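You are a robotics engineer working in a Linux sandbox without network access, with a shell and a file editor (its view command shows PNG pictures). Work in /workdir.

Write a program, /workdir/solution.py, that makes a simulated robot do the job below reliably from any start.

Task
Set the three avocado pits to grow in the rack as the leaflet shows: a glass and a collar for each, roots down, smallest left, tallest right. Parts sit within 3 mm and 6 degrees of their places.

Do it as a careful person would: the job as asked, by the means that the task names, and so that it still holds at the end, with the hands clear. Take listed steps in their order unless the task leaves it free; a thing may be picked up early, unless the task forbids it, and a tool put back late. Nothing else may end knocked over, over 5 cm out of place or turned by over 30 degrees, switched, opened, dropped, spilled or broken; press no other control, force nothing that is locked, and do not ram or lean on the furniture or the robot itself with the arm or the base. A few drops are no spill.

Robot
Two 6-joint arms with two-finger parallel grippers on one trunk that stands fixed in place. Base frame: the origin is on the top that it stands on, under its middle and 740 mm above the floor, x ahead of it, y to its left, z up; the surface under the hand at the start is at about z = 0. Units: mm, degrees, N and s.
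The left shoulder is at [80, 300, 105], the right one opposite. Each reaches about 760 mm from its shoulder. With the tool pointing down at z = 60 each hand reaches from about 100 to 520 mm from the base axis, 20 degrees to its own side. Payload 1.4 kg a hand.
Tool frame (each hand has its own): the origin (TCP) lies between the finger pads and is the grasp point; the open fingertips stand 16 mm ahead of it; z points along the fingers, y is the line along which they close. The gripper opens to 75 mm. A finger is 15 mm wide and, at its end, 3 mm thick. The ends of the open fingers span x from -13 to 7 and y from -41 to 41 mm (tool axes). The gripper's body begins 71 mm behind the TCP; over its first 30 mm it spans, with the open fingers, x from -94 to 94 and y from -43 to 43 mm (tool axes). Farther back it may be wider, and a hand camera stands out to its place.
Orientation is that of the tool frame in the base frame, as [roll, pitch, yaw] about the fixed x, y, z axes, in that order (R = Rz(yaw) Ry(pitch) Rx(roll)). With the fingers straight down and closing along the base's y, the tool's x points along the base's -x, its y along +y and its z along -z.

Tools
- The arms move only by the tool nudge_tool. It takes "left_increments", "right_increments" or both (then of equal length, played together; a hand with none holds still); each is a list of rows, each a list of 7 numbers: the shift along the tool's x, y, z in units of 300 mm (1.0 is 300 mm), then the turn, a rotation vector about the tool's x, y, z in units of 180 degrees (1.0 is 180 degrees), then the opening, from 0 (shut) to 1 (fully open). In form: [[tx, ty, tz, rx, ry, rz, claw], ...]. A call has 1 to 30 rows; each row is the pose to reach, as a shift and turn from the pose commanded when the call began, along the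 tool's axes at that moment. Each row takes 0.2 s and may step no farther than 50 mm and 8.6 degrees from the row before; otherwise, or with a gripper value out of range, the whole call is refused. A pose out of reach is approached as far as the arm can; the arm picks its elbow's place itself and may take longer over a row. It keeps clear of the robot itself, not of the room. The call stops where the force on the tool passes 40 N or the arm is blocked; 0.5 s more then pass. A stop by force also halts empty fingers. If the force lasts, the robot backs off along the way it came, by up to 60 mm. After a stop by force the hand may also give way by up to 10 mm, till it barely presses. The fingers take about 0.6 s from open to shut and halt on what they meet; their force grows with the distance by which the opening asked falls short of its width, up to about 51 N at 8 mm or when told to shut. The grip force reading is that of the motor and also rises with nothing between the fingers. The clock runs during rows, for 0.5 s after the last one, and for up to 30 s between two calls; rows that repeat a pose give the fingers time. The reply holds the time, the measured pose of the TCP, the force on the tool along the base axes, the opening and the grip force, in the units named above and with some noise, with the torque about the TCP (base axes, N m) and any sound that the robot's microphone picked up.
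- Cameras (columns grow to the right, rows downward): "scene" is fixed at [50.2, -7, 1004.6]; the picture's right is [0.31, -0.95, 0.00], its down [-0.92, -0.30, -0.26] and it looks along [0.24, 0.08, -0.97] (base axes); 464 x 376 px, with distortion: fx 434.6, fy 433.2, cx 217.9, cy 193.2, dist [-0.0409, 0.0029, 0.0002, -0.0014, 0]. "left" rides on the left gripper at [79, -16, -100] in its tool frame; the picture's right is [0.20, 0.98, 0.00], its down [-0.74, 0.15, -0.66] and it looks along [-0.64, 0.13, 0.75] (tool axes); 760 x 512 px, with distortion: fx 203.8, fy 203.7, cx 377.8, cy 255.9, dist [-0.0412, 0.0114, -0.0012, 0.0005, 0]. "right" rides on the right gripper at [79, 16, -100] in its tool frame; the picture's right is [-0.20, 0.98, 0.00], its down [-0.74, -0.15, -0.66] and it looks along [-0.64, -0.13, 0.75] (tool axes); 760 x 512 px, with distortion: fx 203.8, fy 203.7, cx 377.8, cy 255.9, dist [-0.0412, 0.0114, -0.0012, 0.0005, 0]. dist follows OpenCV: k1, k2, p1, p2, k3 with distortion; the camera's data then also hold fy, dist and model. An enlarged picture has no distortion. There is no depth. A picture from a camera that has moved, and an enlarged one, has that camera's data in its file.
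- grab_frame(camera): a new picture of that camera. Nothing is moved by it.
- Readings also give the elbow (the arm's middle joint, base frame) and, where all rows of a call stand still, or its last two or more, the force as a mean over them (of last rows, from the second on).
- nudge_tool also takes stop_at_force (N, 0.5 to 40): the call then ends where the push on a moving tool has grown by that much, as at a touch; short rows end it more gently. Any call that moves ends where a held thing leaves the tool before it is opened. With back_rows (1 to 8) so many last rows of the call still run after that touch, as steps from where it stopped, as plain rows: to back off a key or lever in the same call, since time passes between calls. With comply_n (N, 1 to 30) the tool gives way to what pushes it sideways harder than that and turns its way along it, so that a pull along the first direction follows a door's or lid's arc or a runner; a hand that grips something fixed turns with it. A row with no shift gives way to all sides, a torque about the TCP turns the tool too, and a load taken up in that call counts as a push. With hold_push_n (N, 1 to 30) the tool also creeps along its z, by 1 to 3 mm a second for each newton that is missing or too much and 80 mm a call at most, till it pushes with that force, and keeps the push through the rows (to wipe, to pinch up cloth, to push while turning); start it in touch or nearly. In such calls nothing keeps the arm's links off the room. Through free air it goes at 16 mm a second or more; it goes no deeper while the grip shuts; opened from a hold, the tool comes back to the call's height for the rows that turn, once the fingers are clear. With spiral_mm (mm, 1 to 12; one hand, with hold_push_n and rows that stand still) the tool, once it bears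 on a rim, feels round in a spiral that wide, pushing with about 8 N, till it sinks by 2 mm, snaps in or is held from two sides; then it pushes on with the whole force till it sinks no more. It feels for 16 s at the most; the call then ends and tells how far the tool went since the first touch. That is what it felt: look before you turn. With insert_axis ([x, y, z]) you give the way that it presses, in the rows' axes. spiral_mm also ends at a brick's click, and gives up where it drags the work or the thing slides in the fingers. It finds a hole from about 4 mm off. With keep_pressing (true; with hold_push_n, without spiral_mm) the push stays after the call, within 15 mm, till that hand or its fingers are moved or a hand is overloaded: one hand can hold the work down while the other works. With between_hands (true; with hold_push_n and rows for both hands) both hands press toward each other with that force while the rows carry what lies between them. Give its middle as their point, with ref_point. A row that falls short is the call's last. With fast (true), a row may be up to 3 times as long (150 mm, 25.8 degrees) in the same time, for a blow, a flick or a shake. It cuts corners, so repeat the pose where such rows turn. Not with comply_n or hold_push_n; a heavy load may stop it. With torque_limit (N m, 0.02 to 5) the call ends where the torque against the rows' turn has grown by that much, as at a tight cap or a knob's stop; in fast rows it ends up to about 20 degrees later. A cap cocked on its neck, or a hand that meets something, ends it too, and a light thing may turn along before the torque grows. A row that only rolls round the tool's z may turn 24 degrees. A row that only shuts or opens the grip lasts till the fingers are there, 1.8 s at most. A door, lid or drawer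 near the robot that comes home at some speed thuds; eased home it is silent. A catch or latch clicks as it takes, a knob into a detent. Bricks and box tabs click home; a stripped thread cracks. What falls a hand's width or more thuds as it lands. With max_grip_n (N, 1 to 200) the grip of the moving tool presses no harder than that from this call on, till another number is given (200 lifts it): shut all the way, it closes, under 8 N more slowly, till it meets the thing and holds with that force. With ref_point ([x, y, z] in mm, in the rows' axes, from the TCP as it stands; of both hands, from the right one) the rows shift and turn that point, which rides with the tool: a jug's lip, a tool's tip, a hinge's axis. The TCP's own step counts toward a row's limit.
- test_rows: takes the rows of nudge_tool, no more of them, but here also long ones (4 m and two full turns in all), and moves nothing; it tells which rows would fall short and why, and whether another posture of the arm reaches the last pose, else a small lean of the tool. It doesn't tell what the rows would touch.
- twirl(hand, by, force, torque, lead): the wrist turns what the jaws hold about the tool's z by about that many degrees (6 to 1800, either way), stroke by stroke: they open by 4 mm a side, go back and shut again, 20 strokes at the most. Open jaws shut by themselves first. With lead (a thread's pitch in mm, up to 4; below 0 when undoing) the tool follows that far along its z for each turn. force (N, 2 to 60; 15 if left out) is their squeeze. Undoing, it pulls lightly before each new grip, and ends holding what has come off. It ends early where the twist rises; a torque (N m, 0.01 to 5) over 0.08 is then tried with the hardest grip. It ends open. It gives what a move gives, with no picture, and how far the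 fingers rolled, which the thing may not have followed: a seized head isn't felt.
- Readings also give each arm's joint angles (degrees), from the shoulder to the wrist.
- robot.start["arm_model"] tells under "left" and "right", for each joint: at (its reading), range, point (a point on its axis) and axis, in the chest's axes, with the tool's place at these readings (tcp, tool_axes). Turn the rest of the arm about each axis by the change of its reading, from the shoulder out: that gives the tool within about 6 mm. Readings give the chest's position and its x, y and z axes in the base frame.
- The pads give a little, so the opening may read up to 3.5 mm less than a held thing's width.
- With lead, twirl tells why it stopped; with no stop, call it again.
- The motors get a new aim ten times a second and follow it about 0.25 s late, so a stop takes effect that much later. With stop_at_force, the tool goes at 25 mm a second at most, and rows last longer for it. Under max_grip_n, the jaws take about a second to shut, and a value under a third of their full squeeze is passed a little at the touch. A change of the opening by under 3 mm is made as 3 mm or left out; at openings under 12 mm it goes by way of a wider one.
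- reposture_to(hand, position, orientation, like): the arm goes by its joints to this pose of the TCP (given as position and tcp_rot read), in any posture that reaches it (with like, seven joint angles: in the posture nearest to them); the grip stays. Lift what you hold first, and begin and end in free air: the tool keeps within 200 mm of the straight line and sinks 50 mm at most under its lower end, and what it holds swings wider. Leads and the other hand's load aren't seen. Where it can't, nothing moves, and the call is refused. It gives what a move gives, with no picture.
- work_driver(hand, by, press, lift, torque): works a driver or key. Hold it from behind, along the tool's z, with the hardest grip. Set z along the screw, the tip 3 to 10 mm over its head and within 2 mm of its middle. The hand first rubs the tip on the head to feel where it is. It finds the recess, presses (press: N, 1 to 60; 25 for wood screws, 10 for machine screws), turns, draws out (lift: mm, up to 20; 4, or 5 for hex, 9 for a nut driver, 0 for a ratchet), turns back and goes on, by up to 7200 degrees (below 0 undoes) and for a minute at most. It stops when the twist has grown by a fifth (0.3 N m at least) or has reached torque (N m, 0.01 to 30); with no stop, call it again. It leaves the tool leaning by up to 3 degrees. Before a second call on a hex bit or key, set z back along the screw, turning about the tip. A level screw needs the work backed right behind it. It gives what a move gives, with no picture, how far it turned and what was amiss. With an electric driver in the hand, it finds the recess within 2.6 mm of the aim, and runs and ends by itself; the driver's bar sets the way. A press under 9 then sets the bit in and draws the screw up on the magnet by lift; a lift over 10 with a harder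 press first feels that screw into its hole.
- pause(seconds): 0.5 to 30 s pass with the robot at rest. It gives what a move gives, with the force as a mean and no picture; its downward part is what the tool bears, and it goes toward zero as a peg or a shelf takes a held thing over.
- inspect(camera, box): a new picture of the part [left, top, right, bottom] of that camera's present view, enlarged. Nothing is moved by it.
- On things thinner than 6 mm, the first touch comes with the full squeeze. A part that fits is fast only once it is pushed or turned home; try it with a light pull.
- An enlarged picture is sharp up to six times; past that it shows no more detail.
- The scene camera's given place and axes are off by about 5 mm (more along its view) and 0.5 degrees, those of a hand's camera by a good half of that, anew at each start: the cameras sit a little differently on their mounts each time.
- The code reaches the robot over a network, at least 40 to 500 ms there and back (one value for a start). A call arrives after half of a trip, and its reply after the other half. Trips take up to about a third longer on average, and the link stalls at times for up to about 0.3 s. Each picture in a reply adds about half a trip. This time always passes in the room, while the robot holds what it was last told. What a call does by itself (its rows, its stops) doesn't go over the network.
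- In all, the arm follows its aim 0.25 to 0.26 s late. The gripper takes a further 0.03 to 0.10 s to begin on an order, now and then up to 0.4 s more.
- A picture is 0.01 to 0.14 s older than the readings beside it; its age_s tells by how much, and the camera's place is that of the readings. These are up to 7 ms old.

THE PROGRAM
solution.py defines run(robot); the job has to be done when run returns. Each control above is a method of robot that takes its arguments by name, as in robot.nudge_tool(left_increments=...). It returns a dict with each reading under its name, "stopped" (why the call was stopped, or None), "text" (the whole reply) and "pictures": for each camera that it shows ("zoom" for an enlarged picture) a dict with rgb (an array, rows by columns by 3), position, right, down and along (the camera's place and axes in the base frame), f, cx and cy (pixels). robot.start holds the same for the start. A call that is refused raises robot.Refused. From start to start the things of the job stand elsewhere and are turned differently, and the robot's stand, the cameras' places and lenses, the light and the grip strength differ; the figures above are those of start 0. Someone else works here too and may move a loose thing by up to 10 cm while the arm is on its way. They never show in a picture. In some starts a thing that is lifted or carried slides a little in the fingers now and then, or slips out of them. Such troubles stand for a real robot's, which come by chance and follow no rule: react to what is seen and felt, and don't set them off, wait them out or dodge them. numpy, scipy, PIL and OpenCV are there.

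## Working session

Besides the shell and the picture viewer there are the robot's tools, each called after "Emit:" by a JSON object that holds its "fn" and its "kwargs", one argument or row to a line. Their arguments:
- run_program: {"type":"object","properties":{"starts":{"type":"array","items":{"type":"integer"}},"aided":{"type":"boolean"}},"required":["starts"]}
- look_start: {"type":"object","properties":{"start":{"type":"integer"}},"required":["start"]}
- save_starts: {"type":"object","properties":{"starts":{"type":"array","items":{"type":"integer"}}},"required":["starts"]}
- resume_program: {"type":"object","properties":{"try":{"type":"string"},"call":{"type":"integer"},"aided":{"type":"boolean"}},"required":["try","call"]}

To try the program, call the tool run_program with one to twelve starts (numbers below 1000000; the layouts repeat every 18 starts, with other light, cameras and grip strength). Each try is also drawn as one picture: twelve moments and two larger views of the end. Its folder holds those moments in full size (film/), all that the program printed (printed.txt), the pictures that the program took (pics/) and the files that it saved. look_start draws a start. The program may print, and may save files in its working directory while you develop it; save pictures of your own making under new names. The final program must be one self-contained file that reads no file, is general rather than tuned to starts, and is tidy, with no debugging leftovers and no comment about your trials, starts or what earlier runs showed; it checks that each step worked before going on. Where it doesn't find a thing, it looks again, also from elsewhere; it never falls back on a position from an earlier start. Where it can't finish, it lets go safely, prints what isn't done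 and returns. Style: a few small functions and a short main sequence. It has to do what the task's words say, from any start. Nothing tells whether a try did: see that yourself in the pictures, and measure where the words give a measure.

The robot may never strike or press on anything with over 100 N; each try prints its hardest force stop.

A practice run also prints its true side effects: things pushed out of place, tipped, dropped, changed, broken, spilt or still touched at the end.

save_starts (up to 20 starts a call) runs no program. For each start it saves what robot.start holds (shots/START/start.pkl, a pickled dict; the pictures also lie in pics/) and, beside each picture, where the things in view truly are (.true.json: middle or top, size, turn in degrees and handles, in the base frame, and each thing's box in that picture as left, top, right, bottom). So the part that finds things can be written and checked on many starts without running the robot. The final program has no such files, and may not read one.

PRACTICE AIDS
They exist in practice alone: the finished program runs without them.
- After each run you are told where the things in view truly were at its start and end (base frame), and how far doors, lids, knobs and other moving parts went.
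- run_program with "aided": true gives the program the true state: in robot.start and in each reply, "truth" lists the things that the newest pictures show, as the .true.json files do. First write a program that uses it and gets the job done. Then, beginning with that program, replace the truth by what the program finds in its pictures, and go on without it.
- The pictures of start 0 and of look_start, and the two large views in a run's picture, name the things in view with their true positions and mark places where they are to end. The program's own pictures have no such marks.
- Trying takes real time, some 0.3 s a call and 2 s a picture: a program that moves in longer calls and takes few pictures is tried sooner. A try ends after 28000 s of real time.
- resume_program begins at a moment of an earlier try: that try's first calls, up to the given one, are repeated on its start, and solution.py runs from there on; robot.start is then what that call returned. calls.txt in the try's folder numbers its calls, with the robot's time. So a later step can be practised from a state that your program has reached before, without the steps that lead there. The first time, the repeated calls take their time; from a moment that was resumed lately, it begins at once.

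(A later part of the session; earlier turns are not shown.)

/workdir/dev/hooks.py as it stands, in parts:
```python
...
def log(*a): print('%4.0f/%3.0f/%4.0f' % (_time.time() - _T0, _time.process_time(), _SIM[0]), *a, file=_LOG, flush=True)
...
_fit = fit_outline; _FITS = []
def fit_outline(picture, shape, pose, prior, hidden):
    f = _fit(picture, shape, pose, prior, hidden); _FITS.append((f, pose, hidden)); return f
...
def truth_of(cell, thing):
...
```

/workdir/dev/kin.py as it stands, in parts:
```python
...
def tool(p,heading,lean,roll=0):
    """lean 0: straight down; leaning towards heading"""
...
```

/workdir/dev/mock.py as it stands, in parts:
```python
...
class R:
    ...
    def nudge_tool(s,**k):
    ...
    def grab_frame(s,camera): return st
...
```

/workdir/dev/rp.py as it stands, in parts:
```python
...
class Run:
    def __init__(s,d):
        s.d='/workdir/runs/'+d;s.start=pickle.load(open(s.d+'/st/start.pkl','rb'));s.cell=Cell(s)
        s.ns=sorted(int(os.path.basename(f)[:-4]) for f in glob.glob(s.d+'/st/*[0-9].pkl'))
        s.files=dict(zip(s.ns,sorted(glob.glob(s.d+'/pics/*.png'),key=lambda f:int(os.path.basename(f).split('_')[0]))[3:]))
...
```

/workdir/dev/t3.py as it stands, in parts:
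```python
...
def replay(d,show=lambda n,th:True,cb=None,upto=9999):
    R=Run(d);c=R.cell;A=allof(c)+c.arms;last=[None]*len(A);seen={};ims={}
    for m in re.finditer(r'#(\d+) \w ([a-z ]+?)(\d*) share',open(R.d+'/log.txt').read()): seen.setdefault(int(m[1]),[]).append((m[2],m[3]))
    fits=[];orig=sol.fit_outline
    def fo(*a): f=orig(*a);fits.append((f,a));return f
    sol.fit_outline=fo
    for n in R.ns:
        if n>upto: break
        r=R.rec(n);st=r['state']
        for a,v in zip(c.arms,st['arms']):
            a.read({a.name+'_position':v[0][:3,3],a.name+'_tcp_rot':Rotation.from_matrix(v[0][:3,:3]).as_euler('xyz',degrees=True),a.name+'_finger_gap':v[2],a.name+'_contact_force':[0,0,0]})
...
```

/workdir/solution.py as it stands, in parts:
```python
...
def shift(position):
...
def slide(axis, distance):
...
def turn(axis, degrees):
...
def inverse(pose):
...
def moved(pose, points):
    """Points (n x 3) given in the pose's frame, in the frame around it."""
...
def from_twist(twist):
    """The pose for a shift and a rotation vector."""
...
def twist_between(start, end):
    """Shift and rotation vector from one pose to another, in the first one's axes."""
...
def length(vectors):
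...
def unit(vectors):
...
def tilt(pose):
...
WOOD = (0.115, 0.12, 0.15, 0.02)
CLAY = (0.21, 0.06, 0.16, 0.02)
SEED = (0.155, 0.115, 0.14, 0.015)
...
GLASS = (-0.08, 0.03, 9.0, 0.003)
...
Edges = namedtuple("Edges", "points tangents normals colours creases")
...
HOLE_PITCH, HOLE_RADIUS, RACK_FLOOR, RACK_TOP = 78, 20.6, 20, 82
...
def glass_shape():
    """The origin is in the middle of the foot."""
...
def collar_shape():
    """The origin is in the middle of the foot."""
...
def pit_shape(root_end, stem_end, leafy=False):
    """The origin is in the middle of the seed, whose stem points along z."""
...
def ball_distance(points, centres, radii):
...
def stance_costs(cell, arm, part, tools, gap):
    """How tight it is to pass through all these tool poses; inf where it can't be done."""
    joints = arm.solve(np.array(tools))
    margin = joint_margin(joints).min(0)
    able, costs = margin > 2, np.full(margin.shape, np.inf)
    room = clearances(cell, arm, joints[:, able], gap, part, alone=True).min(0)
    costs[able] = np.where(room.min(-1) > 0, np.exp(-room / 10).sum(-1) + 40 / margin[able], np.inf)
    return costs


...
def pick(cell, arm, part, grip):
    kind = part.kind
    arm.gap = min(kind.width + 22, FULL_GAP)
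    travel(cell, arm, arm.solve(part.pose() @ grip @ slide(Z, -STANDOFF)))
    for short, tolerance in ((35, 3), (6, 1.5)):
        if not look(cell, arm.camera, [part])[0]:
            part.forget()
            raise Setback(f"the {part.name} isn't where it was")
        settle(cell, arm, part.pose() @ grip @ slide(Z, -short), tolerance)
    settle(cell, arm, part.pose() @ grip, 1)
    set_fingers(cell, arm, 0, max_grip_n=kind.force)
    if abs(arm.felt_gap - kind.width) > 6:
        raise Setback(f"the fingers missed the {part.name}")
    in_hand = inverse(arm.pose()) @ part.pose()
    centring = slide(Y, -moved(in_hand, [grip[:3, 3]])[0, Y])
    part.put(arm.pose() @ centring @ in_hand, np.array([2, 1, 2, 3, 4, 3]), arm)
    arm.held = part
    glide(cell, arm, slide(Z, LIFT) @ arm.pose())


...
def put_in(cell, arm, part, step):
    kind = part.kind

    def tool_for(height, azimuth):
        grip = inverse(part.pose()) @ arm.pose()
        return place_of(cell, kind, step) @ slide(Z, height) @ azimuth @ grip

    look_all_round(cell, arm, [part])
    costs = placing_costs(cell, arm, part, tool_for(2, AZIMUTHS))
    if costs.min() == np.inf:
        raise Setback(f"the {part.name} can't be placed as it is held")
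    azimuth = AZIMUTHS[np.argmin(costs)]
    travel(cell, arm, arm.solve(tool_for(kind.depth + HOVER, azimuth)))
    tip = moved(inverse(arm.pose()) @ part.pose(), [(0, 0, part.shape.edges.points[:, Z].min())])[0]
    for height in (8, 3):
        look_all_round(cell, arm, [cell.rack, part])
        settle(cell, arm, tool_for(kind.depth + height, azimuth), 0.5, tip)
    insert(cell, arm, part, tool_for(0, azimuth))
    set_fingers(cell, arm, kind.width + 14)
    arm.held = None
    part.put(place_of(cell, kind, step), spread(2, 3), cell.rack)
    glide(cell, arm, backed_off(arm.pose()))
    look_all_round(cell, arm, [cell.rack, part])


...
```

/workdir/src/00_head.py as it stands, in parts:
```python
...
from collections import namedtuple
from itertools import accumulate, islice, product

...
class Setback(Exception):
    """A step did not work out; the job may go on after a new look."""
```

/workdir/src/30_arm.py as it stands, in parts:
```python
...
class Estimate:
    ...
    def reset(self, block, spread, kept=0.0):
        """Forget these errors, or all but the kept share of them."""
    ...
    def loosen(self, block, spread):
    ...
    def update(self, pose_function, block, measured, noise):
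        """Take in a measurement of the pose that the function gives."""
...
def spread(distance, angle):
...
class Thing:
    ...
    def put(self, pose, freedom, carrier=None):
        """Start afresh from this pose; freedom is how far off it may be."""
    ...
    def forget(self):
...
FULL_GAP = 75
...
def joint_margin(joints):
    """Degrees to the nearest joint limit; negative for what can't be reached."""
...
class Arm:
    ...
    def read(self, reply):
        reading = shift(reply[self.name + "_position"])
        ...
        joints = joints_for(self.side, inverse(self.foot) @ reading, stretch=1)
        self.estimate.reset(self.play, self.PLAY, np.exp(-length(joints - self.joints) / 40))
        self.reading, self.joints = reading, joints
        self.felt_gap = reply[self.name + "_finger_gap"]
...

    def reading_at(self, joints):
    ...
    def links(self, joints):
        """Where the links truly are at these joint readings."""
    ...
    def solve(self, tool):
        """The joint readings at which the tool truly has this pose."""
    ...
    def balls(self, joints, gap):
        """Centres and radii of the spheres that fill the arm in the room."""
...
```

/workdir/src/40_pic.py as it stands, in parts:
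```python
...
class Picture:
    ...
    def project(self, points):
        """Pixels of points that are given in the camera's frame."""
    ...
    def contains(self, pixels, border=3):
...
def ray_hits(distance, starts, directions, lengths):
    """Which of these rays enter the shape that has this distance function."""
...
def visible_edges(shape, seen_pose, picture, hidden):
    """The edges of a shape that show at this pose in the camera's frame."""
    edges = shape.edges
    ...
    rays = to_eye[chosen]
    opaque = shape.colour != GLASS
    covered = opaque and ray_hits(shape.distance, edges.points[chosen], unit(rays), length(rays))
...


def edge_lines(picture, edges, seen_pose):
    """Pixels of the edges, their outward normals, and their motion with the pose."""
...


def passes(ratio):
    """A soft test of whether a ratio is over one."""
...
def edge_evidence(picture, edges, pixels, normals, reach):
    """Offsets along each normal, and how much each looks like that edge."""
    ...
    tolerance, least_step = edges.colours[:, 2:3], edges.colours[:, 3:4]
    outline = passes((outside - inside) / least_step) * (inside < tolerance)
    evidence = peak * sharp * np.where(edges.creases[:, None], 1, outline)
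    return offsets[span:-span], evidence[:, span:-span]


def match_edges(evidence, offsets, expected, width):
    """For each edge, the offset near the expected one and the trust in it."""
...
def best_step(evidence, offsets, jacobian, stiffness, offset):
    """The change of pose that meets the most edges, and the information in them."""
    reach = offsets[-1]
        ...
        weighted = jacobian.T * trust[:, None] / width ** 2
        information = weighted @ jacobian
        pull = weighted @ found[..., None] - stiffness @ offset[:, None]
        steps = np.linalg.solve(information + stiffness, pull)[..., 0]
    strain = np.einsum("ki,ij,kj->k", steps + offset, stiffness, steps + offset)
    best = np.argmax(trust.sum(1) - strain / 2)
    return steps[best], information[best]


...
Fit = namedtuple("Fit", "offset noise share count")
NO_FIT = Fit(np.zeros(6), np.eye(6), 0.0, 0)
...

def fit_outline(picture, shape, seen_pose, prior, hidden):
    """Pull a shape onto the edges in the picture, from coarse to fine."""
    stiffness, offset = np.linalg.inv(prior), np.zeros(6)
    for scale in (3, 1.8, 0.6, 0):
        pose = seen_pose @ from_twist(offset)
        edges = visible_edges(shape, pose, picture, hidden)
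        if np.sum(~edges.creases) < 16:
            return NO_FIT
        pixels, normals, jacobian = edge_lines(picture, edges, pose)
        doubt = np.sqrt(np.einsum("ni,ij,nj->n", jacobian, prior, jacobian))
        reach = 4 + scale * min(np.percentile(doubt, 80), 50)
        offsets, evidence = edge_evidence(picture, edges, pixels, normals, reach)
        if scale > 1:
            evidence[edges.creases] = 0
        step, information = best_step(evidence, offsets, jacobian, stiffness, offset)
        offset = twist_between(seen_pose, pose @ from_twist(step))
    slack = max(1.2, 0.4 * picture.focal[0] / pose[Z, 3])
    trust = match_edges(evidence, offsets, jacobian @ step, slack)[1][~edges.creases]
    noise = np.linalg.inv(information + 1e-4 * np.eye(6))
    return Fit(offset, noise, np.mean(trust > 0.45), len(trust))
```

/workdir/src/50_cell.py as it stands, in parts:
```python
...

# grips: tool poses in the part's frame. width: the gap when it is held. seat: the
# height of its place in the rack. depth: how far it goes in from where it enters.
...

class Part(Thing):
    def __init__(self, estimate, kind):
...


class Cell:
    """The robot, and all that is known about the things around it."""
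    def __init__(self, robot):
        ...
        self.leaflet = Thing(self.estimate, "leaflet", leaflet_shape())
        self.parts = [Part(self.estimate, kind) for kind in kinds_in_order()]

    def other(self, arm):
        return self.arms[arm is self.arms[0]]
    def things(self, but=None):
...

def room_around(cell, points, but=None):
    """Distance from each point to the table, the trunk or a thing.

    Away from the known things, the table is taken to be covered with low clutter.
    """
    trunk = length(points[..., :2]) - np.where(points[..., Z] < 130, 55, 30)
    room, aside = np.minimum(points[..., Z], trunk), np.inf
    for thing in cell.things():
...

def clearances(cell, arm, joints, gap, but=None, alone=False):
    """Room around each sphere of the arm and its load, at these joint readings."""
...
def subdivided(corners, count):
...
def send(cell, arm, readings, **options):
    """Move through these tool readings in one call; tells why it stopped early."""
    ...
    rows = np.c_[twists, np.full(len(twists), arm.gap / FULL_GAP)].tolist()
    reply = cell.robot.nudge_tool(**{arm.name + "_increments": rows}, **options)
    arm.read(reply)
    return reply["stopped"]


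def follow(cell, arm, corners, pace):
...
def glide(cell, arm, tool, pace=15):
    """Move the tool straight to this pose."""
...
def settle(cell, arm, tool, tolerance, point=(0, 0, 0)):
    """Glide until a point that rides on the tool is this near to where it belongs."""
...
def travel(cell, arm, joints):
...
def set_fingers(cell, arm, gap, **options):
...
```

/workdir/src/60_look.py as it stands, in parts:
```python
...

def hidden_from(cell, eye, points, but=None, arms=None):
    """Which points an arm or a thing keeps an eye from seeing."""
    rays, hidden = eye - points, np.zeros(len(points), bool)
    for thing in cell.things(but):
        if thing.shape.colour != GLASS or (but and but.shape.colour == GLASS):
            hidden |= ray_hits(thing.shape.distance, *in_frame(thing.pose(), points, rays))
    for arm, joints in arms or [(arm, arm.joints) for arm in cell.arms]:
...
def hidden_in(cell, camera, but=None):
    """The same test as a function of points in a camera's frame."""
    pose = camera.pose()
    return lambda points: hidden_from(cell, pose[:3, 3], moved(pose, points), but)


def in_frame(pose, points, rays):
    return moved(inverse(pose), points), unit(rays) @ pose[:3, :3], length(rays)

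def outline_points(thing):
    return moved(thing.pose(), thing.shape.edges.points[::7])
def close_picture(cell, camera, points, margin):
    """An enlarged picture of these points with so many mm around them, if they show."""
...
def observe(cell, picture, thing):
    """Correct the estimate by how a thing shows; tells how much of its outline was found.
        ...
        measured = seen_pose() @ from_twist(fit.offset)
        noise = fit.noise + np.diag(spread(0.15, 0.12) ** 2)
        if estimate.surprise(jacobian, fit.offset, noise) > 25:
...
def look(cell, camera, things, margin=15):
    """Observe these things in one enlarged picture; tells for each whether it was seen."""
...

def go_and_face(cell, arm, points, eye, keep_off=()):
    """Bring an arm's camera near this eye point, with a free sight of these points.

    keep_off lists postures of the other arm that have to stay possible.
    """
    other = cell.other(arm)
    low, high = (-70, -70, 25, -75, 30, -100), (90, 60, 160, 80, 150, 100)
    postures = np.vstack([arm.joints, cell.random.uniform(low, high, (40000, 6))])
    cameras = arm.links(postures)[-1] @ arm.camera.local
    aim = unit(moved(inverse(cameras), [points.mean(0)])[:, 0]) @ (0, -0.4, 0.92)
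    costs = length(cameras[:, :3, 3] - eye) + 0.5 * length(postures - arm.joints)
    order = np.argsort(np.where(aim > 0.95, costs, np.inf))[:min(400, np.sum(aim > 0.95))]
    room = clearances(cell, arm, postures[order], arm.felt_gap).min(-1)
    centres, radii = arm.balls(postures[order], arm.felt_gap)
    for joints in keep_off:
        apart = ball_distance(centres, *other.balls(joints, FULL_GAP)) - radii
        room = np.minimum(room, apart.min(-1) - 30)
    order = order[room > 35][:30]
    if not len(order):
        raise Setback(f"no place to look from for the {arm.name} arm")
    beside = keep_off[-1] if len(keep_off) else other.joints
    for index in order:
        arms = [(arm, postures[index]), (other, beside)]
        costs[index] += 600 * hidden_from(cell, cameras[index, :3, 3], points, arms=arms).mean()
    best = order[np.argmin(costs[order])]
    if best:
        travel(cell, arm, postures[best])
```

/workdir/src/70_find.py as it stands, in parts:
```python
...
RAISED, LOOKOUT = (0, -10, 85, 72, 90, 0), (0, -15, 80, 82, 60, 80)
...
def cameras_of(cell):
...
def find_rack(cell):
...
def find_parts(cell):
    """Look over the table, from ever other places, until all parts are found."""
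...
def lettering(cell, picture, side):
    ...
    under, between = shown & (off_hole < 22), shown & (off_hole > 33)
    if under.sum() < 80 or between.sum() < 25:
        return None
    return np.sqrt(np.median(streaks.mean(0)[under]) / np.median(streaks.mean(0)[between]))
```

View /workdir/view/a.png

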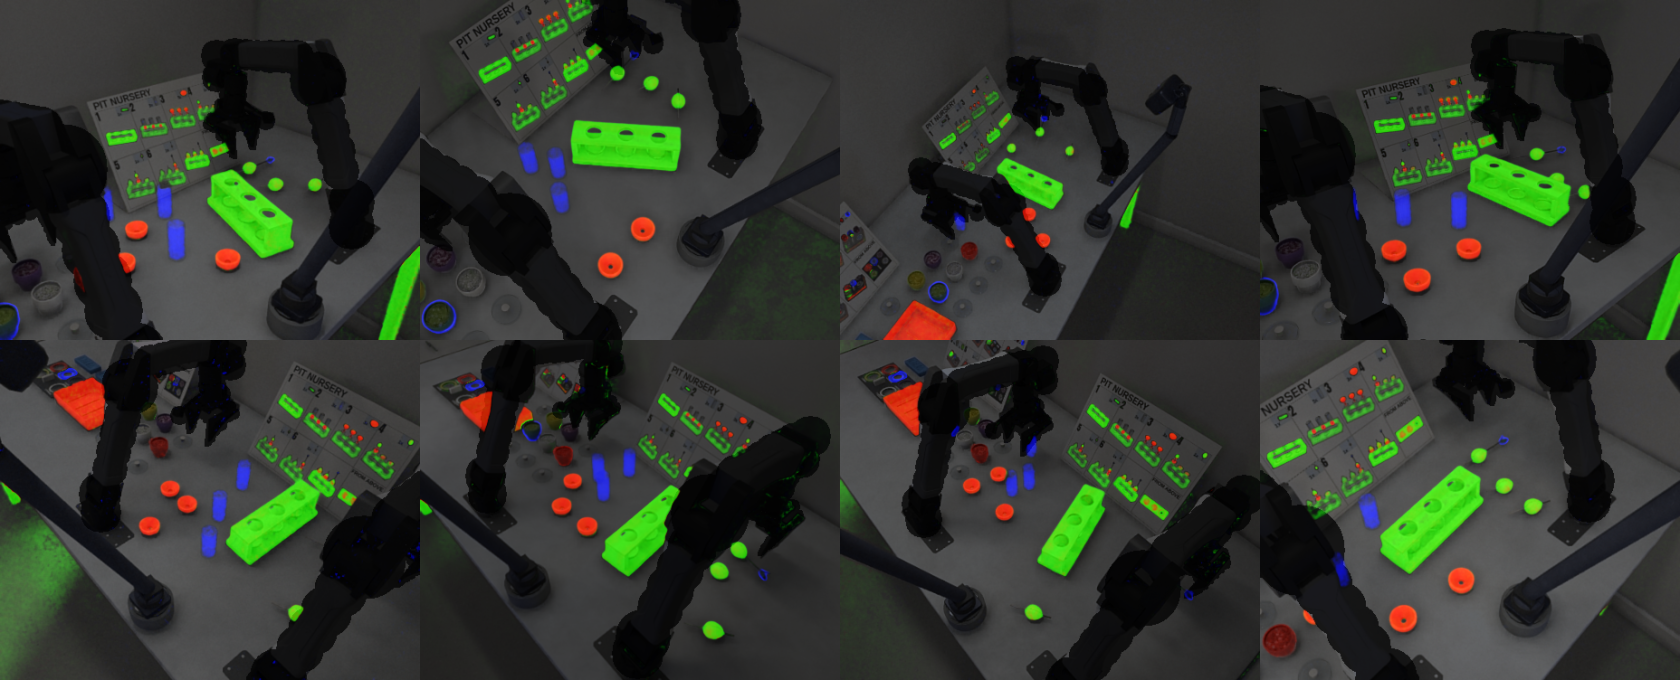

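```bash
cd /workdir && python3 - <<'E'
p='src/40_pic.py';s=open(p).read()
a=s.index('    opaque = shape.colour');b=s.index('def edge_lines')
s=s[:a]+'''    covered, backed = hidden(seen)
    if shape.colour == GLASS:
        backed = np.zeros(len(seen), bool)
    else:
        inner = ray_hits(shape.distance, edges.points[chosen], -unit(rays), 300) | ~outline[chosen]
        covered |= ray_hits(shape.distance, edges.points[chosen], unit(rays), length(rays))
        covered |= inner & ~edges.creases[chosen]
        backed |= inner
    keep = picture.contains(picture.project(seen)) & ~covered
    return Edges(*(column[chosen[keep]] for column in edges[:4]), backed[keep])


'''+s[b:]
s=s.replace('''    outline = passes((outside - inside) / least_step) * (inside < tolerance)
    evidence = peak * sharp * np.where(edges.creases[:, None], 1, outline)''','''    stepped = np.where(edges.creases[:, None], 0.7, passes((outside - inside) / least_step))
    evidence = peak * sharp * stepped * (inside < tolerance)''')
a=s.index('def fit_outline')
s=s[:a]+'''def fit_outline(picture, shape, seen_pose, prior, hidden):
    """Pull a shape onto the edges in the picture, from coarse to fine."""
    stiffness, offset = np.linalg.inv(prior), np.zeros(6)
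    for scale in (3, 1.8, 0.6, 0):
        pose = seen_pose @ from_twist(offset)
        edges = visible_edges(shape, pose, picture, hidden)
        if len(edges.points) < 25:
            return NO_FIT
        pixels, normals, jacobian = edge_lines(picture, edges, pose)
        doubt = np.sqrt(np.einsum("ni,ij,nj->n", jacobian, prior, jacobian))
        reach = 4 + scale * min(np.percentile(doubt, 80), 50)
        offsets, evidence = edge_evidence(picture, edges, pixels, normals, reach)
        step = best_step(evidence, offsets, jacobian, stiffness, offset)
        offset = twist_between(seen_pose, pose @ from_twist(step))
    per_mm = length(jacobian[:, :3])
    trust = match_edges(evidence, offsets, jacobian @ step, max(1.2, 0.4 * np.median(per_mm)))[1]
    # Neighbouring pieces err together, so that more of them tell little more.
    variances = (0.3 ** 2 + (0.2 * per_mm) ** 2) * (4 + len(trust) / 25)
    information = jacobian.T * (trust / variances) @ jacobian + 1e-4 * np.eye(6)
    return Fit(offset, np.linalg.inv(information), np.mean(trust > 0.45), len(trust))


'''
s=s.replace('''    """The change of pose that meets the most edges, and the information in them."""''','''    """The change of pose that meets the most edges, sought from many starts."""''')
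s=s.replace('''        information = weighted @ jacobian
        pull =''','''        pull =''').replace("np.linalg.solve(information + stiffness, pull)","np.linalg.solve(weighted @ jacobian + stiffness, pull)")
s=s.replace('''    best = np.argmax(trust.sum(1) - strain / 2)
    return steps[best], information[best]''','''    return steps[np.argmax(trust.sum(1) - strain / 2)]''')
open(p,'w').write(s)

p='src/30_arm.py';s=open(p).read()
s=s.replace('''        self.estimate.reset(self.play, self.PLAY, np.exp(-length(joints - self.joints) / 40))
''','''        kept = np.exp(-length(joints - self.joints) / 40)
        self.estimate.reset(self.play, self.PLAY, kept)
        if self.held:
            self.estimate.loosen(self.held.block, np.sqrt(1 - kept) * spread(0.5, 1.5))
''')
open(p,'w').write(s)

p='src/60_look.py';s=open(p).read()
s=s.replace('''    """The same test as a function of points in a camera's frame."""
    pose = camera.pose()
    return lambda points: hidden_from(cell, pose[:3, 3], moved(pose, points), but)''','''    """Tests points in a camera's frame: are they hidden, and is a brown thing behind them?"""
    pose = camera.pose()

    def test(seen):
        points, backed = moved(pose, seen), np.zeros(len(seen), bool)
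        for thing in cell.things(but):
            if thing.shape.colour in (WOOD, CLAY, SEED):
                backed |= meets(thing, points, 400 * unit(points - pose[:3, 3]))
        return hidden_from(cell, pose[:3, 3], points, but), backed
    return test''')
a=s.index('def in_frame');b=s.index('def outline_points');s=s[:a]+s[b:]
s=s.replace("ray_hits(thing.shape.distance, *in_frame(thing.pose(), points, rays))","meets(thing, points, rays)")
s=s.replace('''def hidden_from(''','''def meets(thing, points, rays):
    pose = thing.pose()
    return ray_hits(thing.shape.distance, moved(inverse(pose), points),
                    unit(rays) @ pose[:3, :3], length(rays))


def hidden_from(''')
s=s.replace('''    rays, hidden = eye - points, np.zeros(len(points), bool)
''','''    rays = eye - points
    hidden = ray_hits(trunk_distance, points, unit(rays), 0.8 * length(rays))
''')
s=s.replace("spread(0.15, 0.12)","spread(0.1, 0.1)")
a=s.index('def go_and_face')
s=s[:a]+'''def go_and_face(cell, arm, points, eye, keep_off=()):
    """Bring an arm's camera near this eye point, with a free sight of these points.

    keep_off lists postures that the other arm is going to take.
    """
    other = cell.other(arm)
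    low, high = (-70, -70, 25, -75, 30, -100), (90, 60, 160, 80, 150, 100)
    postures = np.vstack([arm.joints, cell.random.uniform(low, high, (30000, 6))])
    cameras = arm.links(postures)[-1] @ arm.camera.local
    aimed = unit(moved(inverse(cameras), [points.mean(0)])[:, 0]) @ (0, -0.4, 0.92) > 0.95
    postures, eyes = postures[aimed], cameras[aimed, :3, 3]
    room = clearances(cell, arm, postures, arm.felt_gap).min(-1)
    centres, radii = arm.balls(postures, arm.felt_gap)
    for joints in keep_off:
        apart = ball_distance(centres, *other.balls(joints, FULL_GAP)) - radii
        room = np.minimum(room, apart.min(-1) - 30)
    way = length(postures - arm.joints)
    costs = np.where(room > 35, length(eyes - eye) + 0.4 * way + 40 * (way > 0), np.inf)
    nearest = np.argsort(costs)[:40]
    for index in nearest:
        arms = [(arm, postures[index]), (other, [other.joints, *keep_off][-1])]
        costs[index] += 600 * hidden_from(cell, eyes[index], points, arms=arms).mean()
    best = nearest[np.argmin(costs[nearest])]
    if costs[best] == np.inf:
        raise Setback(f"the {arm.name} arm has no place to look from")
    if way[best]:
        travel(cell, arm, postures[best])


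'''
open(p,'w').write(s)

p='src/50_cell.py';s=open(p).read()
a=s.index('# grips: tool');b=s.index('class Part')
s=s[:a]+'''# grips: tool poses in the part's frame, the best first. width, force: the gap and
# the squeeze when it is held. seat: the height of its place in the rack. depth: how
# far it goes in from where it enters. drop: how far over its place it is let go.
Kind = namedtuple("Kind", "name shape grips width force seat depth drop")


def grips_at(height, leans, contact=(0, 0, 0)):
    """Tool poses that bring a point between the pads to this height on a part's axis."""
    return list(slide(Z, height) @ turn(Y, 180 - np.array(leans)) @ inverse(shift(contact)))


def pit_kind(name, root_end, stem_end, leafy=False):
    grips = [grip for height in (-1.5, 1.5)
             for grip in (grips_at(height, [75, 82, 67, 90, 60], (1.5, 0, 8))
                          + grips_at(height, [-55, -50, -45], (-4, 0, 8)))]
    shape = pit_shape(root_end, stem_end, leafy)
    return Kind(name, shape, grips, 36, 15, 132.7, -8 - root_end, 2.5)


def kinds_in_order():
    """The kind of part for each step of the leaflet."""
    grips = grips_at(85, [30, 40, 20, 10, 0]) + grips_at(81, [50, 60, 70, 78], (0, 0, 4))
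    glass = Kind("glass", glass_shape(), grips, 40, 30, RACK_FLOOR, RACK_TOP - RACK_FLOOR, 0)
    grips = grips_at(18, [16, 24, 8, 0, 32, 40], (-2, 0, 4))
    collar = Kind("collar", collar_shape(), grips, 54, 30, 101, 9, 0)
    return [glass] * 3 + [collar] * 3 + [
        pit_kind("split pit", -47.5, 22.3), pit_kind("budding pit", -63.5, 44.3),
        pit_kind("leafy pit", -82.5, 68, leafy=True)]


'''+s[b:]
s=s.replace('''        self.parts = [Part(self.estimate, kind) for kind in kinds_in_order()]
''','''        self.parts = [Part(self.estimate, kind) for kind in kinds_in_order()]
        self.front_known, self.placed = False, []
''')
s=s.replace('''def room_around(''','''def trunk_distance(points):
    return length(points[..., :2]) - np.where(points[..., Z] < 130, 55, 30)


def room_around(''')
s=s.replace('''    trunk = length(points[..., :2]) - np.where(points[..., Z] < 130, 55, 30)
    room, aside = np.minimum(points[..., Z], trunk), np.inf''','''    covered = 0 if all(part.known for part in cell.parts) else 90
    room, aside = np.minimum(points[..., Z] - covered, trunk_distance(points)), np.inf''')
s=s.replace('''    Away from the known things, the table is taken to be covered with low clutter.
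''','''    Away from the known things, the table is taken to be covered with low clutter,
    and a part that hasn't been found may stand anywhere.
''')
s=s.replace('''    reply = cell.robot.nudge_tool(**{arm.name + "_increments": rows}, **options)
''','''    try:
        reply = cell.robot.nudge_tool(**{arm.name + "_increments": rows}, **options)
    except cell.robot.Refused as refusal:
        raise Setback(f"a move was refused: {refusal}") from refusal
''')
open(p,'w').write(s)

p='src/70_find.py';s=open(p).read()
s=s.replace('''    if under.sum() < 80 or between.sum() < 25:
        return None''','''    if under.sum() < 80 or between.sum() < 25:
        raise Setback("a side of the rack isn't to be seen")''')
s+='''def find_front(cell):
    """Left and right are as seen from the labelled side; turn the rack's frame to suit."""
    scores = []
    for side in (-1, 1):
        strip = moved(cell.rack.pose(), [(x, 47 * side, 11) for x in range(-120, 121, 20)])
        eye = moved(cell.rack.pose(), [(0, 220 * side, 200)])[0]
        arm = min(cell.arms, key=lambda arm: length(arm.foot[:3, 3] - eye) + cell.random.normal(0, 50))
        go_and_face(cell, arm, strip, eye)
        picture = close_picture(cell, arm.camera, outline_points(cell.rack), 25)
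        observe(cell, picture, cell.rack)
        scores.append(lettering(cell, picture, side))
    cell.rack.local = cell.rack.local @ turn(Z, 180 * np.argmax(scores))
    cell.front_known = True


def find_all(cell):
    if not cell.leaflet.known:
        find_rack(cell)
    find_parts(cell)
    if not cell.front_known:
        find_front(cell)


'''
open(p,'w').write(s)
E
cat > src/80_job.py <<'E'
# --------------------------------------------------------------- choosing grips

AZIMUTHS = turn(Z, np.arange(0, 360, 10))
STANDOFF, HOVER, LIFT = 65, 30, 60

# grip: the tool pose in the part's frame. goal: the tool pose when the part is in place.
Plan = namedtuple("Plan", "cost arm part grip goal")


def next_place(cell):
    """Where the part of the present step belongs."""
    step = len(cell.placed)
    return cell.rack.pose() @ shift((HOLE_PITCH * (step % 3 - 1), 0, cell.parts[step].kind.seat))


def stance_costs(cell, arm, part, tools, gap):
    """How tight it is to pass through all these tool poses; inf where it can't be done."""
    joints = arm.solve(np.array(tools))
    margin = joint_margin(joints).min(0)
    able, costs = margin > 2, np.full(margin.shape, np.inf)
    room = clearances(cell, arm, joints[:, able], gap, part, alone=True).min(0)
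    tightness = np.exp(-room / 10).sum(-1) + 40 / margin[able]
    costs[able] = np.where(room.min(-1) > 0, tightness, np.inf)
    return costs


def taking_gap(part):
    return min(part.kind.width + 22, FULL_GAP)


def leaving_gap(part):
    return part.kind.width + 14


def backed_off(tool):
    return slide(Z, 15) @ tool @ slide(Z, -55)


def picking_costs(cell, arm, part, tools):
    passed = [tools @ slide(Z, -short) for short in (0, STANDOFF / 2, STANDOFF)]
    return stance_costs(cell, arm, part, passed + [slide(Z, LIFT) @ tools], taking_gap(part))


def placing_costs(cell, arm, part, tools):
    passed = [slide(Z, height) @ tools for height in (part.kind.drop + 1, part.kind.depth + HOVER)]
    return stance_costs(cell, arm, part, passed + [backed_off(tools)], leaving_gap(part))


def plan_move(cell, part, start, place):
    """The best way to take a part from one pose to another, turned any way about its axis."""
    plans = []
    for arm in cell.arms:
        grips = AZIMUTHS[:, None] @ part.kind.grips
        picking = picking_costs(cell, arm, part, start @ grips)
        placing = placing_costs(cell, arm, part, place @ grips)
        costs = picking.min(0) + placing.min(0) + 0.7 * np.arange(len(part.kind.grips))
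        best = np.argmin(costs)
        plans.append(Plan(costs[best], arm, part, grips[np.argmin(picking[:, best]), best],
                          place @ grips[np.argmin(placing[:, best]), best]))
    return cheapest(plans)


def cheapest(plans):
    return min(plans, key=lambda plan: plan.cost)


# ---------------------------------------------------------- picking and placing

IN_HAND = np.array([2, 1, 2, 3, 4, 3])


def look_all_round(cell, things):
    """Look with every camera; tells for each thing whether most that could saw it."""
    answers = zip(*[look(cell, camera, things) for camera in cameras_of(cell)])
    return [seen.count(True) >= max(1, seen.count(False)) for seen in answers]


def stand_by(cell, arm, part, tools):
    """Move the other arm out of the way of these tool poses, to watch the last from the side."""
    postures = arm.solve(np.array(tools))
    other = cell.other(arm)
    points = moved(next_place(cell) @ slide(Z, part.kind.depth), part.shape.balls[:, :3])
    middle = points.mean(0)
    across = unit(tools[-1][:3, Y] * (1, 1, 0))
    across *= np.sign(across @ (other.foot[:3, 3] - middle))
    go_and_face(cell, other, points, middle + 280 * across + (0, 0, 120), subdivided(postures, 2))


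def pick(cell, arm, part, grip):
    """Look, close in, look again, grip the part and lift it."""
    arm.gap = taking_gap(part)
    travel(cell, arm, arm.solve(part.pose() @ grip @ slide(Z, -STANDOFF)))
    for short, tolerance in ((35, 3), (6, 1.5)):
        if not look(cell, arm.camera, [part])[0]:
            part.forget()
            raise Setback(f"the {part.name} isn't where it was")
        settle(cell, arm, part.pose() @ grip @ slide(Z, -short), tolerance)
    settle(cell, arm, part.pose() @ grip, 1.2)
    set_fingers(cell, arm, 0, max_grip_n=part.kind.force)
    way_up = LIFT * np.eye(3)[Z]
    if part.carrier is cell.rack:
        way_up = (part.kind.depth + HOVER) * part.pose()[:3, Z]
    in_hand = inverse(arm.pose()) @ part.pose()
    part.put(arm.pose() @ slide(Y, -(in_hand @ grip)[Y, 3]) @ in_hand, IN_HAND, arm)
    arm.held = part
    check_hold(arm)
    glide(cell, arm, shift(way_up) @ arm.pose())
    look_all_round(cell, [part])


def check_hold(arm):
    part = arm.held
    if abs(arm.felt_gap - part.kind.width + 1) > 6:
        arm.held = None
        part.forget()
        raise Setback(f"the {part.name} isn't in the fingers")


def put_in(cell, arm):
    """Carry the held part over its place, line it up by sight, lower it and let it go."""
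    part, kind = arm.held, arm.held.kind

    def tool_for(height, azimuth):
        return next_place(cell) @ slide(Z, height) @ azimuth @ inverse(part.pose()) @ arm.pose()

    def line_up(height):
        check_hold(arm)
        if not all(look_all_round(cell, [cell.rack, part])):
            raise Setback(f"the {part.name} and the rack don't show as expected")
        entering = moved(inverse(arm.pose()) @ part.pose(), [(0, 0, -height * bool(kind.drop))])[0]
        settle(cell, arm, tool_for(height, azimuth), 0.7 if kind.drop else 0.5, entering)

    costs = placing_costs(cell, arm, part, tool_for(2, AZIMUTHS))
    if costs.min() == np.inf:
        raise Setback(f"the {part.name} can't be placed as it is held")
    azimuth = AZIMUTHS[np.argmin(costs)]
    over = tool_for(kind.depth + HOVER, azimuth)
    stand_by(cell, arm, part, [arm.pose(), backed_off(tool_for(0, azimuth)), over])
    travel(cell, arm, arm.solve(over))
    line_up(kind.depth + 7)
    line_up(kind.depth + 3)
    if kind.drop:
        lower(cell, arm, tool_for(kind.drop + 5, azimuth))
        line_up(kind.drop + 2)
        settle(cell, arm, tool_for(kind.drop, azimuth), 0.8)
    else:
        lower(cell, arm, tool_for(-2, azimuth))
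    let_go(cell, arm, next_place(cell), spread(1, 3), cell.rack)


def lower(cell, arm, tool):
    """Go down slowly, and come back up if something is in the way."""
    start = arm.pose()
    way = twist_between(start, tool)
    line = start @ from_twist(np.outer(np.linspace(0, 1, min(int(length(way) / 4), 28) + 2)[1:], way))
    send(cell, arm, arm.reading_at(arm.solve(line)), stop_at_force=18)
    check_hold(arm)
    if arm.pose()[Z, 3] - tool[Z, 3] > 7:
        glide(cell, arm, slide(Z, HOVER) @ start)
        raise Setback(f"the {arm.held.name} doesn't go in")


def let_go(cell, arm, pose, freedom, carrier=None):
    part, arm.held = arm.held, None
    part.put(pose, freedom, carrier)
    set_fingers(cell, arm, leaving_gap(part))
    glide(cell, arm, backed_off(arm.pose()))


def check_place(cell, arm, part):
    """Make sure that the part sits in its place; in doubt, look from elsewhere."""
    place = next_place(cell)
    for looker in (None, arm, cell.other(arm)):
        if looker:
            towards = unit((looker.foot - place)[:3, 3] * (1, 1, 0))
            points = moved(place, part.shape.balls[:, :3])
            go_and_face(cell, looker, points + (0, 0, 30), points.mean(0) + 200 * towards + (0, 0, 110))
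        seen = look_all_round(cell, [cell.rack, part])[1]
        error = inverse(next_place(cell)) @ part.pose()
        if seen and length(error[:3, 3]) < 2.3 and tilt(error) < 4.5:
            return
    if not seen:
        part.forget()
    raise Setback(f"the {part.name} doesn't sit in its place")


def do_step(cell):
    kind, place = cell.parts[len(cell.placed)].kind, next_place(cell)
    parts = [part for part in cell.parts
             if part.kind is kind and part.known and part not in cell.placed]
    if not parts:
        raise Setback(f"no {kind.name} is to be seen")
    parts = [part for part in parts if part.carrier] or parts
    _, arm, part, grip, goal = plan = cheapest(plan_move(cell, part, part.pose(), place)
                                               for part in parts)
    if part.carrier in cell.arms:
        arm = part.carrier
    elif plan.cost == np.inf:
        raise Setback(f"no grip takes the {kind.name} to its place")
    else:
        stand_by(cell, arm, part, [part.pose() @ grip, slide(Z, kind.depth + HOVER) @ goal])
        pick(cell, arm, part, grip)
    put_in(cell, arm)
    check_place(cell, arm, part)
    cell.placed.append(part)


def recover(cell):
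    """After a setback: open empty hands and raise low ones."""
    for arm in cell.arms:
        with suppress(Setback):
            if arm.held:
                check_hold(arm)
        with suppress(Setback):
            if not arm.held and not arm.gap:
                set_fingers(cell, arm, FULL_GAP)
            for _ in range(int((165 - arm.pose()[Z, 3]) / 30)):
                glide(cell, arm, slide(Z, 30) @ arm.pose())


def withdraw(cell):
    for arm in cell.arms * 2:
        with suppress(Setback):
            if length(arm.joints - RAISED) > 10:
                travel(cell, arm, np.array(RAISED))


def run(robot):
    cell = Cell(robot)
    for _ in range(8):
        try:
            find_all(cell)
            while len(cell.placed) < len(cell.parts):
                do_step(cell)
            break
        except Setback as setback:
            print(f"Setback: {setback}.")
            recover(cell)
    withdraw(cell)
    missing = [part.name for part in cell.parts if part not in cell.placed]
    print("Not in place: " + ", ".join(missing) if missing else "All parts are in place.")
E
python3 - <<'E'
p='/workdir/src/00_head.py';s=open(p).read()
s=s.replace("from itertools","from contextlib import suppress\nfrom itertools")
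open(p,'w').write(s)
E
cat >> dev/hooks.py <<'E'
_lettering = lettering
def lettering(cell, picture, side):
    r = _lettering(cell, picture, side); log('LETTER #%d' % _N[0], side, '%.2f' % r); return r
_identify = identify
def identify(cell, family, poses):
    k = sum(t.known for t in family); _FITS.clear(); _identify(cell, family, poses)
    log('IDENT #%d' % _N[0], family[0].name, poses[0][:2, 3], len(poses), 'ok' if sum(t.known for t in family) > k else 'rejected %.2f' % max([0] + [f[0].share for f in _FITS]))
_do_step = do_step
def do_step(cell):
    P = cell.rack.pose(); log('STEP', len(cell.placed), 'rack', P[:2, 3], round(np.degrees(np.arctan2(P[1, 0], P[0, 0])), 1)); _do_step(cell)
_pick = pick
def pick(cell, arm, part, grip):
    log('PICK', arm.name, part.name, 'lean %.0f' % np.degrees(np.arctan2(-grip[2, 0], -grip[2, 2])), part.pose()[:3, 3]); _pick(cell, arm, part, grip)
_check_place = check_place
def check_place(cell, arm, part):
    try: _check_place(cell, arm, part)
    finally:
        if part.known: e = inverse(next_place(cell)) @ part.pose(); log('CHECK #%d' % _N[0], part.name, e[:3, 3], truth_of(cell, part) or 'tilt %.1f' % tilt(e))
_run = run
def run(robot):
    try: _run(robot)
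    except Exception: log('CRASH', _tb.format_exc())
    if robot.start.get('truth') is not None:
        ts = {}
        for c in ('scene', 'left', 'right'): ts.update({(t['name'], tuple(t['centre'])): t for t in robot.grab_frame(camera=c)['truth']})
        log('END', [(t['name'][:5], t['tilt']) for t in ts.values() if t['centre'][2] > 60 and 'leaflet' not in t['name']])
E
cat > dev/lg.py <<'E'
"""lg.py glob regex [from to]: compact log view"""
import sys,re,glob
for d in sorted(glob.glob('/workdir/runs/'+sys.argv[1])):
    print('==',d.split('/')[-1]);n=0
    for l in open(d+'/log.txt'):
        m=re.search(r'#(\d+)',l);n=int(m[1]) if m else n
        if len(sys.argv)>3 and not int(sys.argv[3])<=n<=int(sys.argv[4]): continue
        if re.search(sys.argv[2],l):
            l=re.sub(r'^ *\d+/ *\d+/ *\d+ +','',l.rstrip());l=re.sub(r"'|share |est-true |,","",l);l=re.sub(r'off \[[^]]*\]','',l);l=re.sub(r' +',' ',l).replace('[ ','[').replace(' ]',']');print(l[:200])
E
python3 dev/build.py hooks; python3 -m pyflakes solution.py 2>/dev/null | head
```

```text
(no output)
```

Emit:
{"fn": "run_program", "kwargs": {
  "starts": [17,1,2],
  "aided": true
}}

```text
start 17: the program ran to its end; ended at 57 s after 43 calls; force stops 0; side effects: none; picture: runs/009_start17/film.png
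truly, at the start (base frame, mm): sprouting rack middle [287.0, -28.0, 41.0], turned -86.0 degrees; tall glass middle [398.0, 63.0, 45.0], turned -11.0 degrees; pit collar middle [140.0, 36.0, 12.0], turned -158.0 degrees; tall glass middle [327.0, 206.0, 45.0], turned 164.0 degrees; pit collar middle [163.0, 178.0, 12.0], turned -65.0 degrees; tall glass middle [418.0, 251.0, 45.0], turned -157.0 degrees; pit collar middle [298.0, 286.0, 12.0], turned -102.0 degrees; split avocado pit middle [249.0, -216.0, 17.0], turned -8.0 degrees; budding avocado pit middle [158.0, -217.0, 17.0], turned -8.0 degrees; leafy avocado pit middle [357.0, -270.0, 17.0], turned 41.0 degrees; cup lid middle [382.0, 370.0, 11.0], turned -90.0 degrees; red cup middle [292.0, 374.0, 23.0], turned -90.0 degrees; purple cup middle [382.0, 463.0, 23.0], turned -90.0 degrees; white cup middle [292.0, 463.0, 23.0], turned -90.0 degrees; cup lid middle [202.0, 366.0, 11.0], turned -90.0 degrees; yellow cup middle [382.0, 552.0, 23.0], turned -90.0 degrees
truly, at the end (base frame, mm): sprouting rack middle [287.0, -28.0, 41.0], turned -86.0 degrees; tall glass middle [398.0, 63.0, 45.0], turned -11.0 degrees; pit collar middle [140.0, 36.0, 12.0], turned -158.0 degrees; tall glass middle [327.0, 206.0, 45.0], turned 164.0 degrees; pit collar middle [163.0, 178.0, 12.0], turned -65.0 degrees; tall glass middle [418.0, 251.0, 45.0], turned -157.0 degrees; pit collar middle [298.0, 286.0, 12.0], turned -102.0 degrees; split avocado pit middle [249.0, -216.0, 17.0], turned -8.0 degrees; budding avocado pit middle [158.0, -217.0, 17.0], turned -8.0 degrees; leafy avocado pit middle [357.0, -270.0, 17.0], turned 41.0 degrees; pit nursery leaflet middle [575.0, -21.0, 133.0], turned -85.0 degrees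; red cup middle [292.0, 374.0, 23.0], turned -90.0 degrees; cup lid middle [382.0, 370.0, 11.0], turned -90.0 degrees; cup lid middle [202.0, 366.0, 11.0], turned -90.0 degrees; white cup middle [292.0, 463.0, 23.0], turned -90.0 degrees; cup lid middle [202.0, 459.0, 11.0], turned -90.0 degrees

start 1: the program ran to its end; ended at 58 s after 45 calls; force stops 0; side effects: none; picture: runs/009_start1/film.png
truly, at the start (base frame, mm): sprouting rack middle [266.0, -173.0, 41.0], turned 164.0 degrees; tall glass middle [292.0, 34.0, 45.0], turned -26.0 degrees; pit collar middle [195.0, -28.0, 12.0], turned -8.0 degrees; tall glass middle [434.0, -49.0, 45.0], turned 59.0 degrees; pit collar middle [339.0, 144.0, 12.0], turned -95.0 degrees; tall glass middle [524.0, 66.0, 45.0], turned -102.0 degrees; pit collar middle [419.0, 50.0, 12.0], turned 16.0 degrees; split avocado pit middle [328.0, -347.0, 17.0], turned -13.0 degrees; budding avocado pit middle [244.0, -427.0, 17.0], turned 21.0 degrees; leafy avocado pit middle [436.0, -388.0, 17.0], turned 41.0 degrees; purple cup middle [432.0, 313.0, 23.0], turned -90.0 degrees; white cup middle [342.0, 313.0, 23.0], turned -90.0 degrees; red cup middle [342.0, 224.0, 23.0], turned -90.0 degrees; cup lid middle [432.0, 220.0, 11.0], turned -90.0 degrees; yellow cup middle [432.0, 402.0, 23.0], turned -90.0 degrees; green cup middle [342.0, 402.0, 23.0], turned -90.0 degrees
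truly, at the end (base frame, mm): sprouting rack middle [266.0, -173.0, 41.0], turned 164.0 degrees; tall glass middle [292.0, 34.0, 45.0], turned -26.0 degrees; pit collar middle [195.0, -28.0, 12.0], turned -8.0 degrees; tall glass middle [434.0, -49.0, 45.0], turned 59.0 degrees; pit collar middle [339.0, 144.0, 12.0], turned -95.0 degrees; tall glass middle [524.0, 66.0, 45.0], turned -102.0 degrees; pit collar middle [419.0, 50.0, 12.0], turned 16.0 degrees; split avocado pit middle [328.0, -347.0, 17.0], turned -13.0 degrees; budding avocado pit middle [244.0, -427.0, 17.0], turned 21.0 degrees; leafy avocado pit middle [436.0, -388.0, 17.0], turned 41.0 degrees; pit nursery leaflet middle [594.0, -198.0, 133.0], turned -92.0 degrees; red cup middle [342.0, 224.0, 23.0], turned -90.0 degrees; cup lid middle [252.0, 216.0, 11.0], turned -90.0 degrees; cup lid middle [432.0, 220.0, 11.0], turned -90.0 degrees; white cup middle [342.0, 313.0, 23.0], turned -90.0 degrees; cup lid middle [252.0, 309.0, 11.0], turned -90.0 degrees

start 2: the program ran to its end; ended at 48 s after 36 calls; force stops 0; side effects: none; picture: runs/009_start2/film.png
truly, at the start (base frame, mm): sprouting rack middle [372.0, 8.0, 41.0], turned 94.0 degrees; tall glass middle [280.0, 220.0, 45.0], turned -12.0 degrees; pit collar middle [173.0, 91.0, 12.0], turned 27.0 degrees; tall glass middle [374.0, 227.0, 45.0], turned 119.0 degrees; pit collar middle [227.0, 316.0, 12.0], turned 156.0 degrees; tall glass middle [397.0, 302.0, 45.0], turned -77.0 degrees; pit collar middle [321.0, 303.0, 12.0], turned 80.0 degrees; split avocado pit middle [280.0, -197.0, 17.0], turned 36.0 degrees; budding avocado pit middle [153.0, -185.0, 17.0], turned 47.0 degrees; leafy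 avocado pit middle [449.0, -238.0, 17.0], turned 29.0 degrees; red cup middle [342.0, 424.0, 23.0], turned -90.0 degrees; cup lid middle [432.0, 420.0, 11.0], turned -90.0 degrees; cup lid middle [252.0, 416.0, 11.0], turned -90.0 degrees; purple cup middle [432.0, 513.0, 23.0], turned -90.0 degrees; white cup middle [342.0, 513.0, 23.0], turned -90.0 degrees; pit nursery leaflet middle [591.0, 89.0, 133.0], turned -92.0 degrees
truly, at the end (base frame, mm): sprouting rack middle [372.0, 8.0, 41.0], turned 94.0 degrees; tall glass middle [280.0, 220.0, 45.0], turned -12.0 degrees; pit collar middle [173.0, 91.0, 12.0], turned 27.0 degrees; tall glass middle [374.0, 227.0, 45.0], turned 119.0 degrees; pit collar middle [227.0, 316.0, 12.0], turned 156.0 degrees; tall glass middle [397.0, 302.0, 45.0], turned -77.0 degrees; pit collar middle [321.0, 303.0, 12.0], turned 80.0 degrees; split avocado pit middle [280.0, -197.0, 17.0], turned 36.0 degrees; budding avocado pit middle [153.0, -185.0, 17.0], turned 47.0 degrees; leafy avocado pit middle [449.0, -238.0, 17.0], turned 29.0 degrees; pit nursery leaflet middle [591.0, 89.0, 133.0], turned -92.0 degrees; cup lid middle [432.0, 420.0, 11.0], turned -90.0 degrees; red cup middle [342.0, 424.0, 23.0], turned -90.0 degrees; cup lid middle [252.0, 416.0, 11.0], turned -90.0 degrees
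```

```bash
cd /workdir && python3 dev/lg.py '009*17' 'share|[A-Z]{4}' | grep -v rack; python3 dev/lg.py '009*[12]' 'reject|LETT|SETB|STEP|pit.* share'; tail -7 runs/009_start2/log.txt
```

```text
== 009_start17
#21 r split pit6 [1.00] n 83 [-2.2 3.5 0.7] tilt 90.0/90
IDENT #21 split pit [242. -222.] 24 ok
#22 r leafy pit8 [0.99] n 139 [-1.9 5.8 0.7] tilt 89.8/90
IDENT #22 split pit [356. -258.] 24 ok
#23 r budding pit7 [1.00] n 108 [-1.6 3.6 0.7] tilt 90.0/90
IDENT #23 split pit [152. -222.] 24 ok
IDENT #24 collar [296. 294.] 1 rejected 0.66
#25 l collar3 [0.77 0.76 0.77] n 116 [-4.2 3.6 -0.] tilt 0.6/0
IDENT #25 collar [140. 42.] 1 ok
#26 l collar4 [0.84] n 88 [-4.7 4.4 -0.] tilt 0.4/0
IDENT #26 collar [164. 186.] 2 ok
IDENT #27 collar [314. 654.] 1 rejected 0.27
#28 s glass0 [1.00] n 204 [-1.6 4.5 -0.] tilt 0.5/0
IDENT #28 glass [398. 66.] 2 ok
#29 l glass1 [1.00] n 202 [-2.7 5.9 0.] tilt 0.2/0
IDENT #29 glass [416. 258.] 3 ok
#30 l glass2 [1.00] n 201 [-2.7 5.3 0.1] tilt 0.3/0
IDENT #30 glass [326. 210.] 1 ok
#38 l collar5 [0.84] n 69 [-9.2 5.1 0.1] tilt 179.9/0
IDENT #38 collar [296. 294.] 1 ok
CRASH Traceback (most recent call last):
 r = _lettering(cell picture side); log(LETTER #%d % _N[0] side %.2f % r); return r
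== 009_start1
#21 r budding pit7 [1.00] n 121 [6.5 -4.8 0.8] tilt 89.9/90
#22 r split pit6 [0.99] n 89 [4.8 -3.5 0.8] tilt 90.0/90
#23 r leafy pit8 [1.00] n 113 [6.3 -2.1 0.7] tilt 89.9/90
IDENT #28 glass [488. -102.] 3 rejected 0.53
IDENT #30 glass [350. -24.] 2 rejected 0.21
IDENT #31 glass [266. 60.] 3 rejected 0.26
 r = _lettering(cell picture side); log(LETTER #%d % _N[0] side %.2f % r); return r
== 009_start2
#21 s split pit6 [1.00] n 82 [0.7 -2.8 0.7] tilt 90.1/90
#22 r budding pit7 [1.00] n 113 [1.3 0. 0.8] tilt 90.1/90
#23 r leafy pit8 [0.99] n 135 [0.5 -2. 0.7] tilt 89.9/90
IDENT #29 glass [326. 300.] 3 rejected 0.16
IDENT #30 glass [452. 354.] 3 rejected 0.23
 r = _lettering(cell picture side); log(LETTER #%d % _N[0] side %.2f % r); return r
    r = _lettering(cell, picture, side); log('LETTER #%d' % _N[0], side, '%.2f' % r); return r
  File "solution.py", line 1179, in lettering
    shown = picture.contains(picture.project(seen[4])) & ~hidden_in(cell, picture.camera)(seen[4])
                                                         ^^^^^^^^^^^^^^^^^^^^^^^^^^^^^^^^^^^^^^^^^
TypeError: bad operand type for unary ~: 'tuple'

  76/ 29/  47 END []
```

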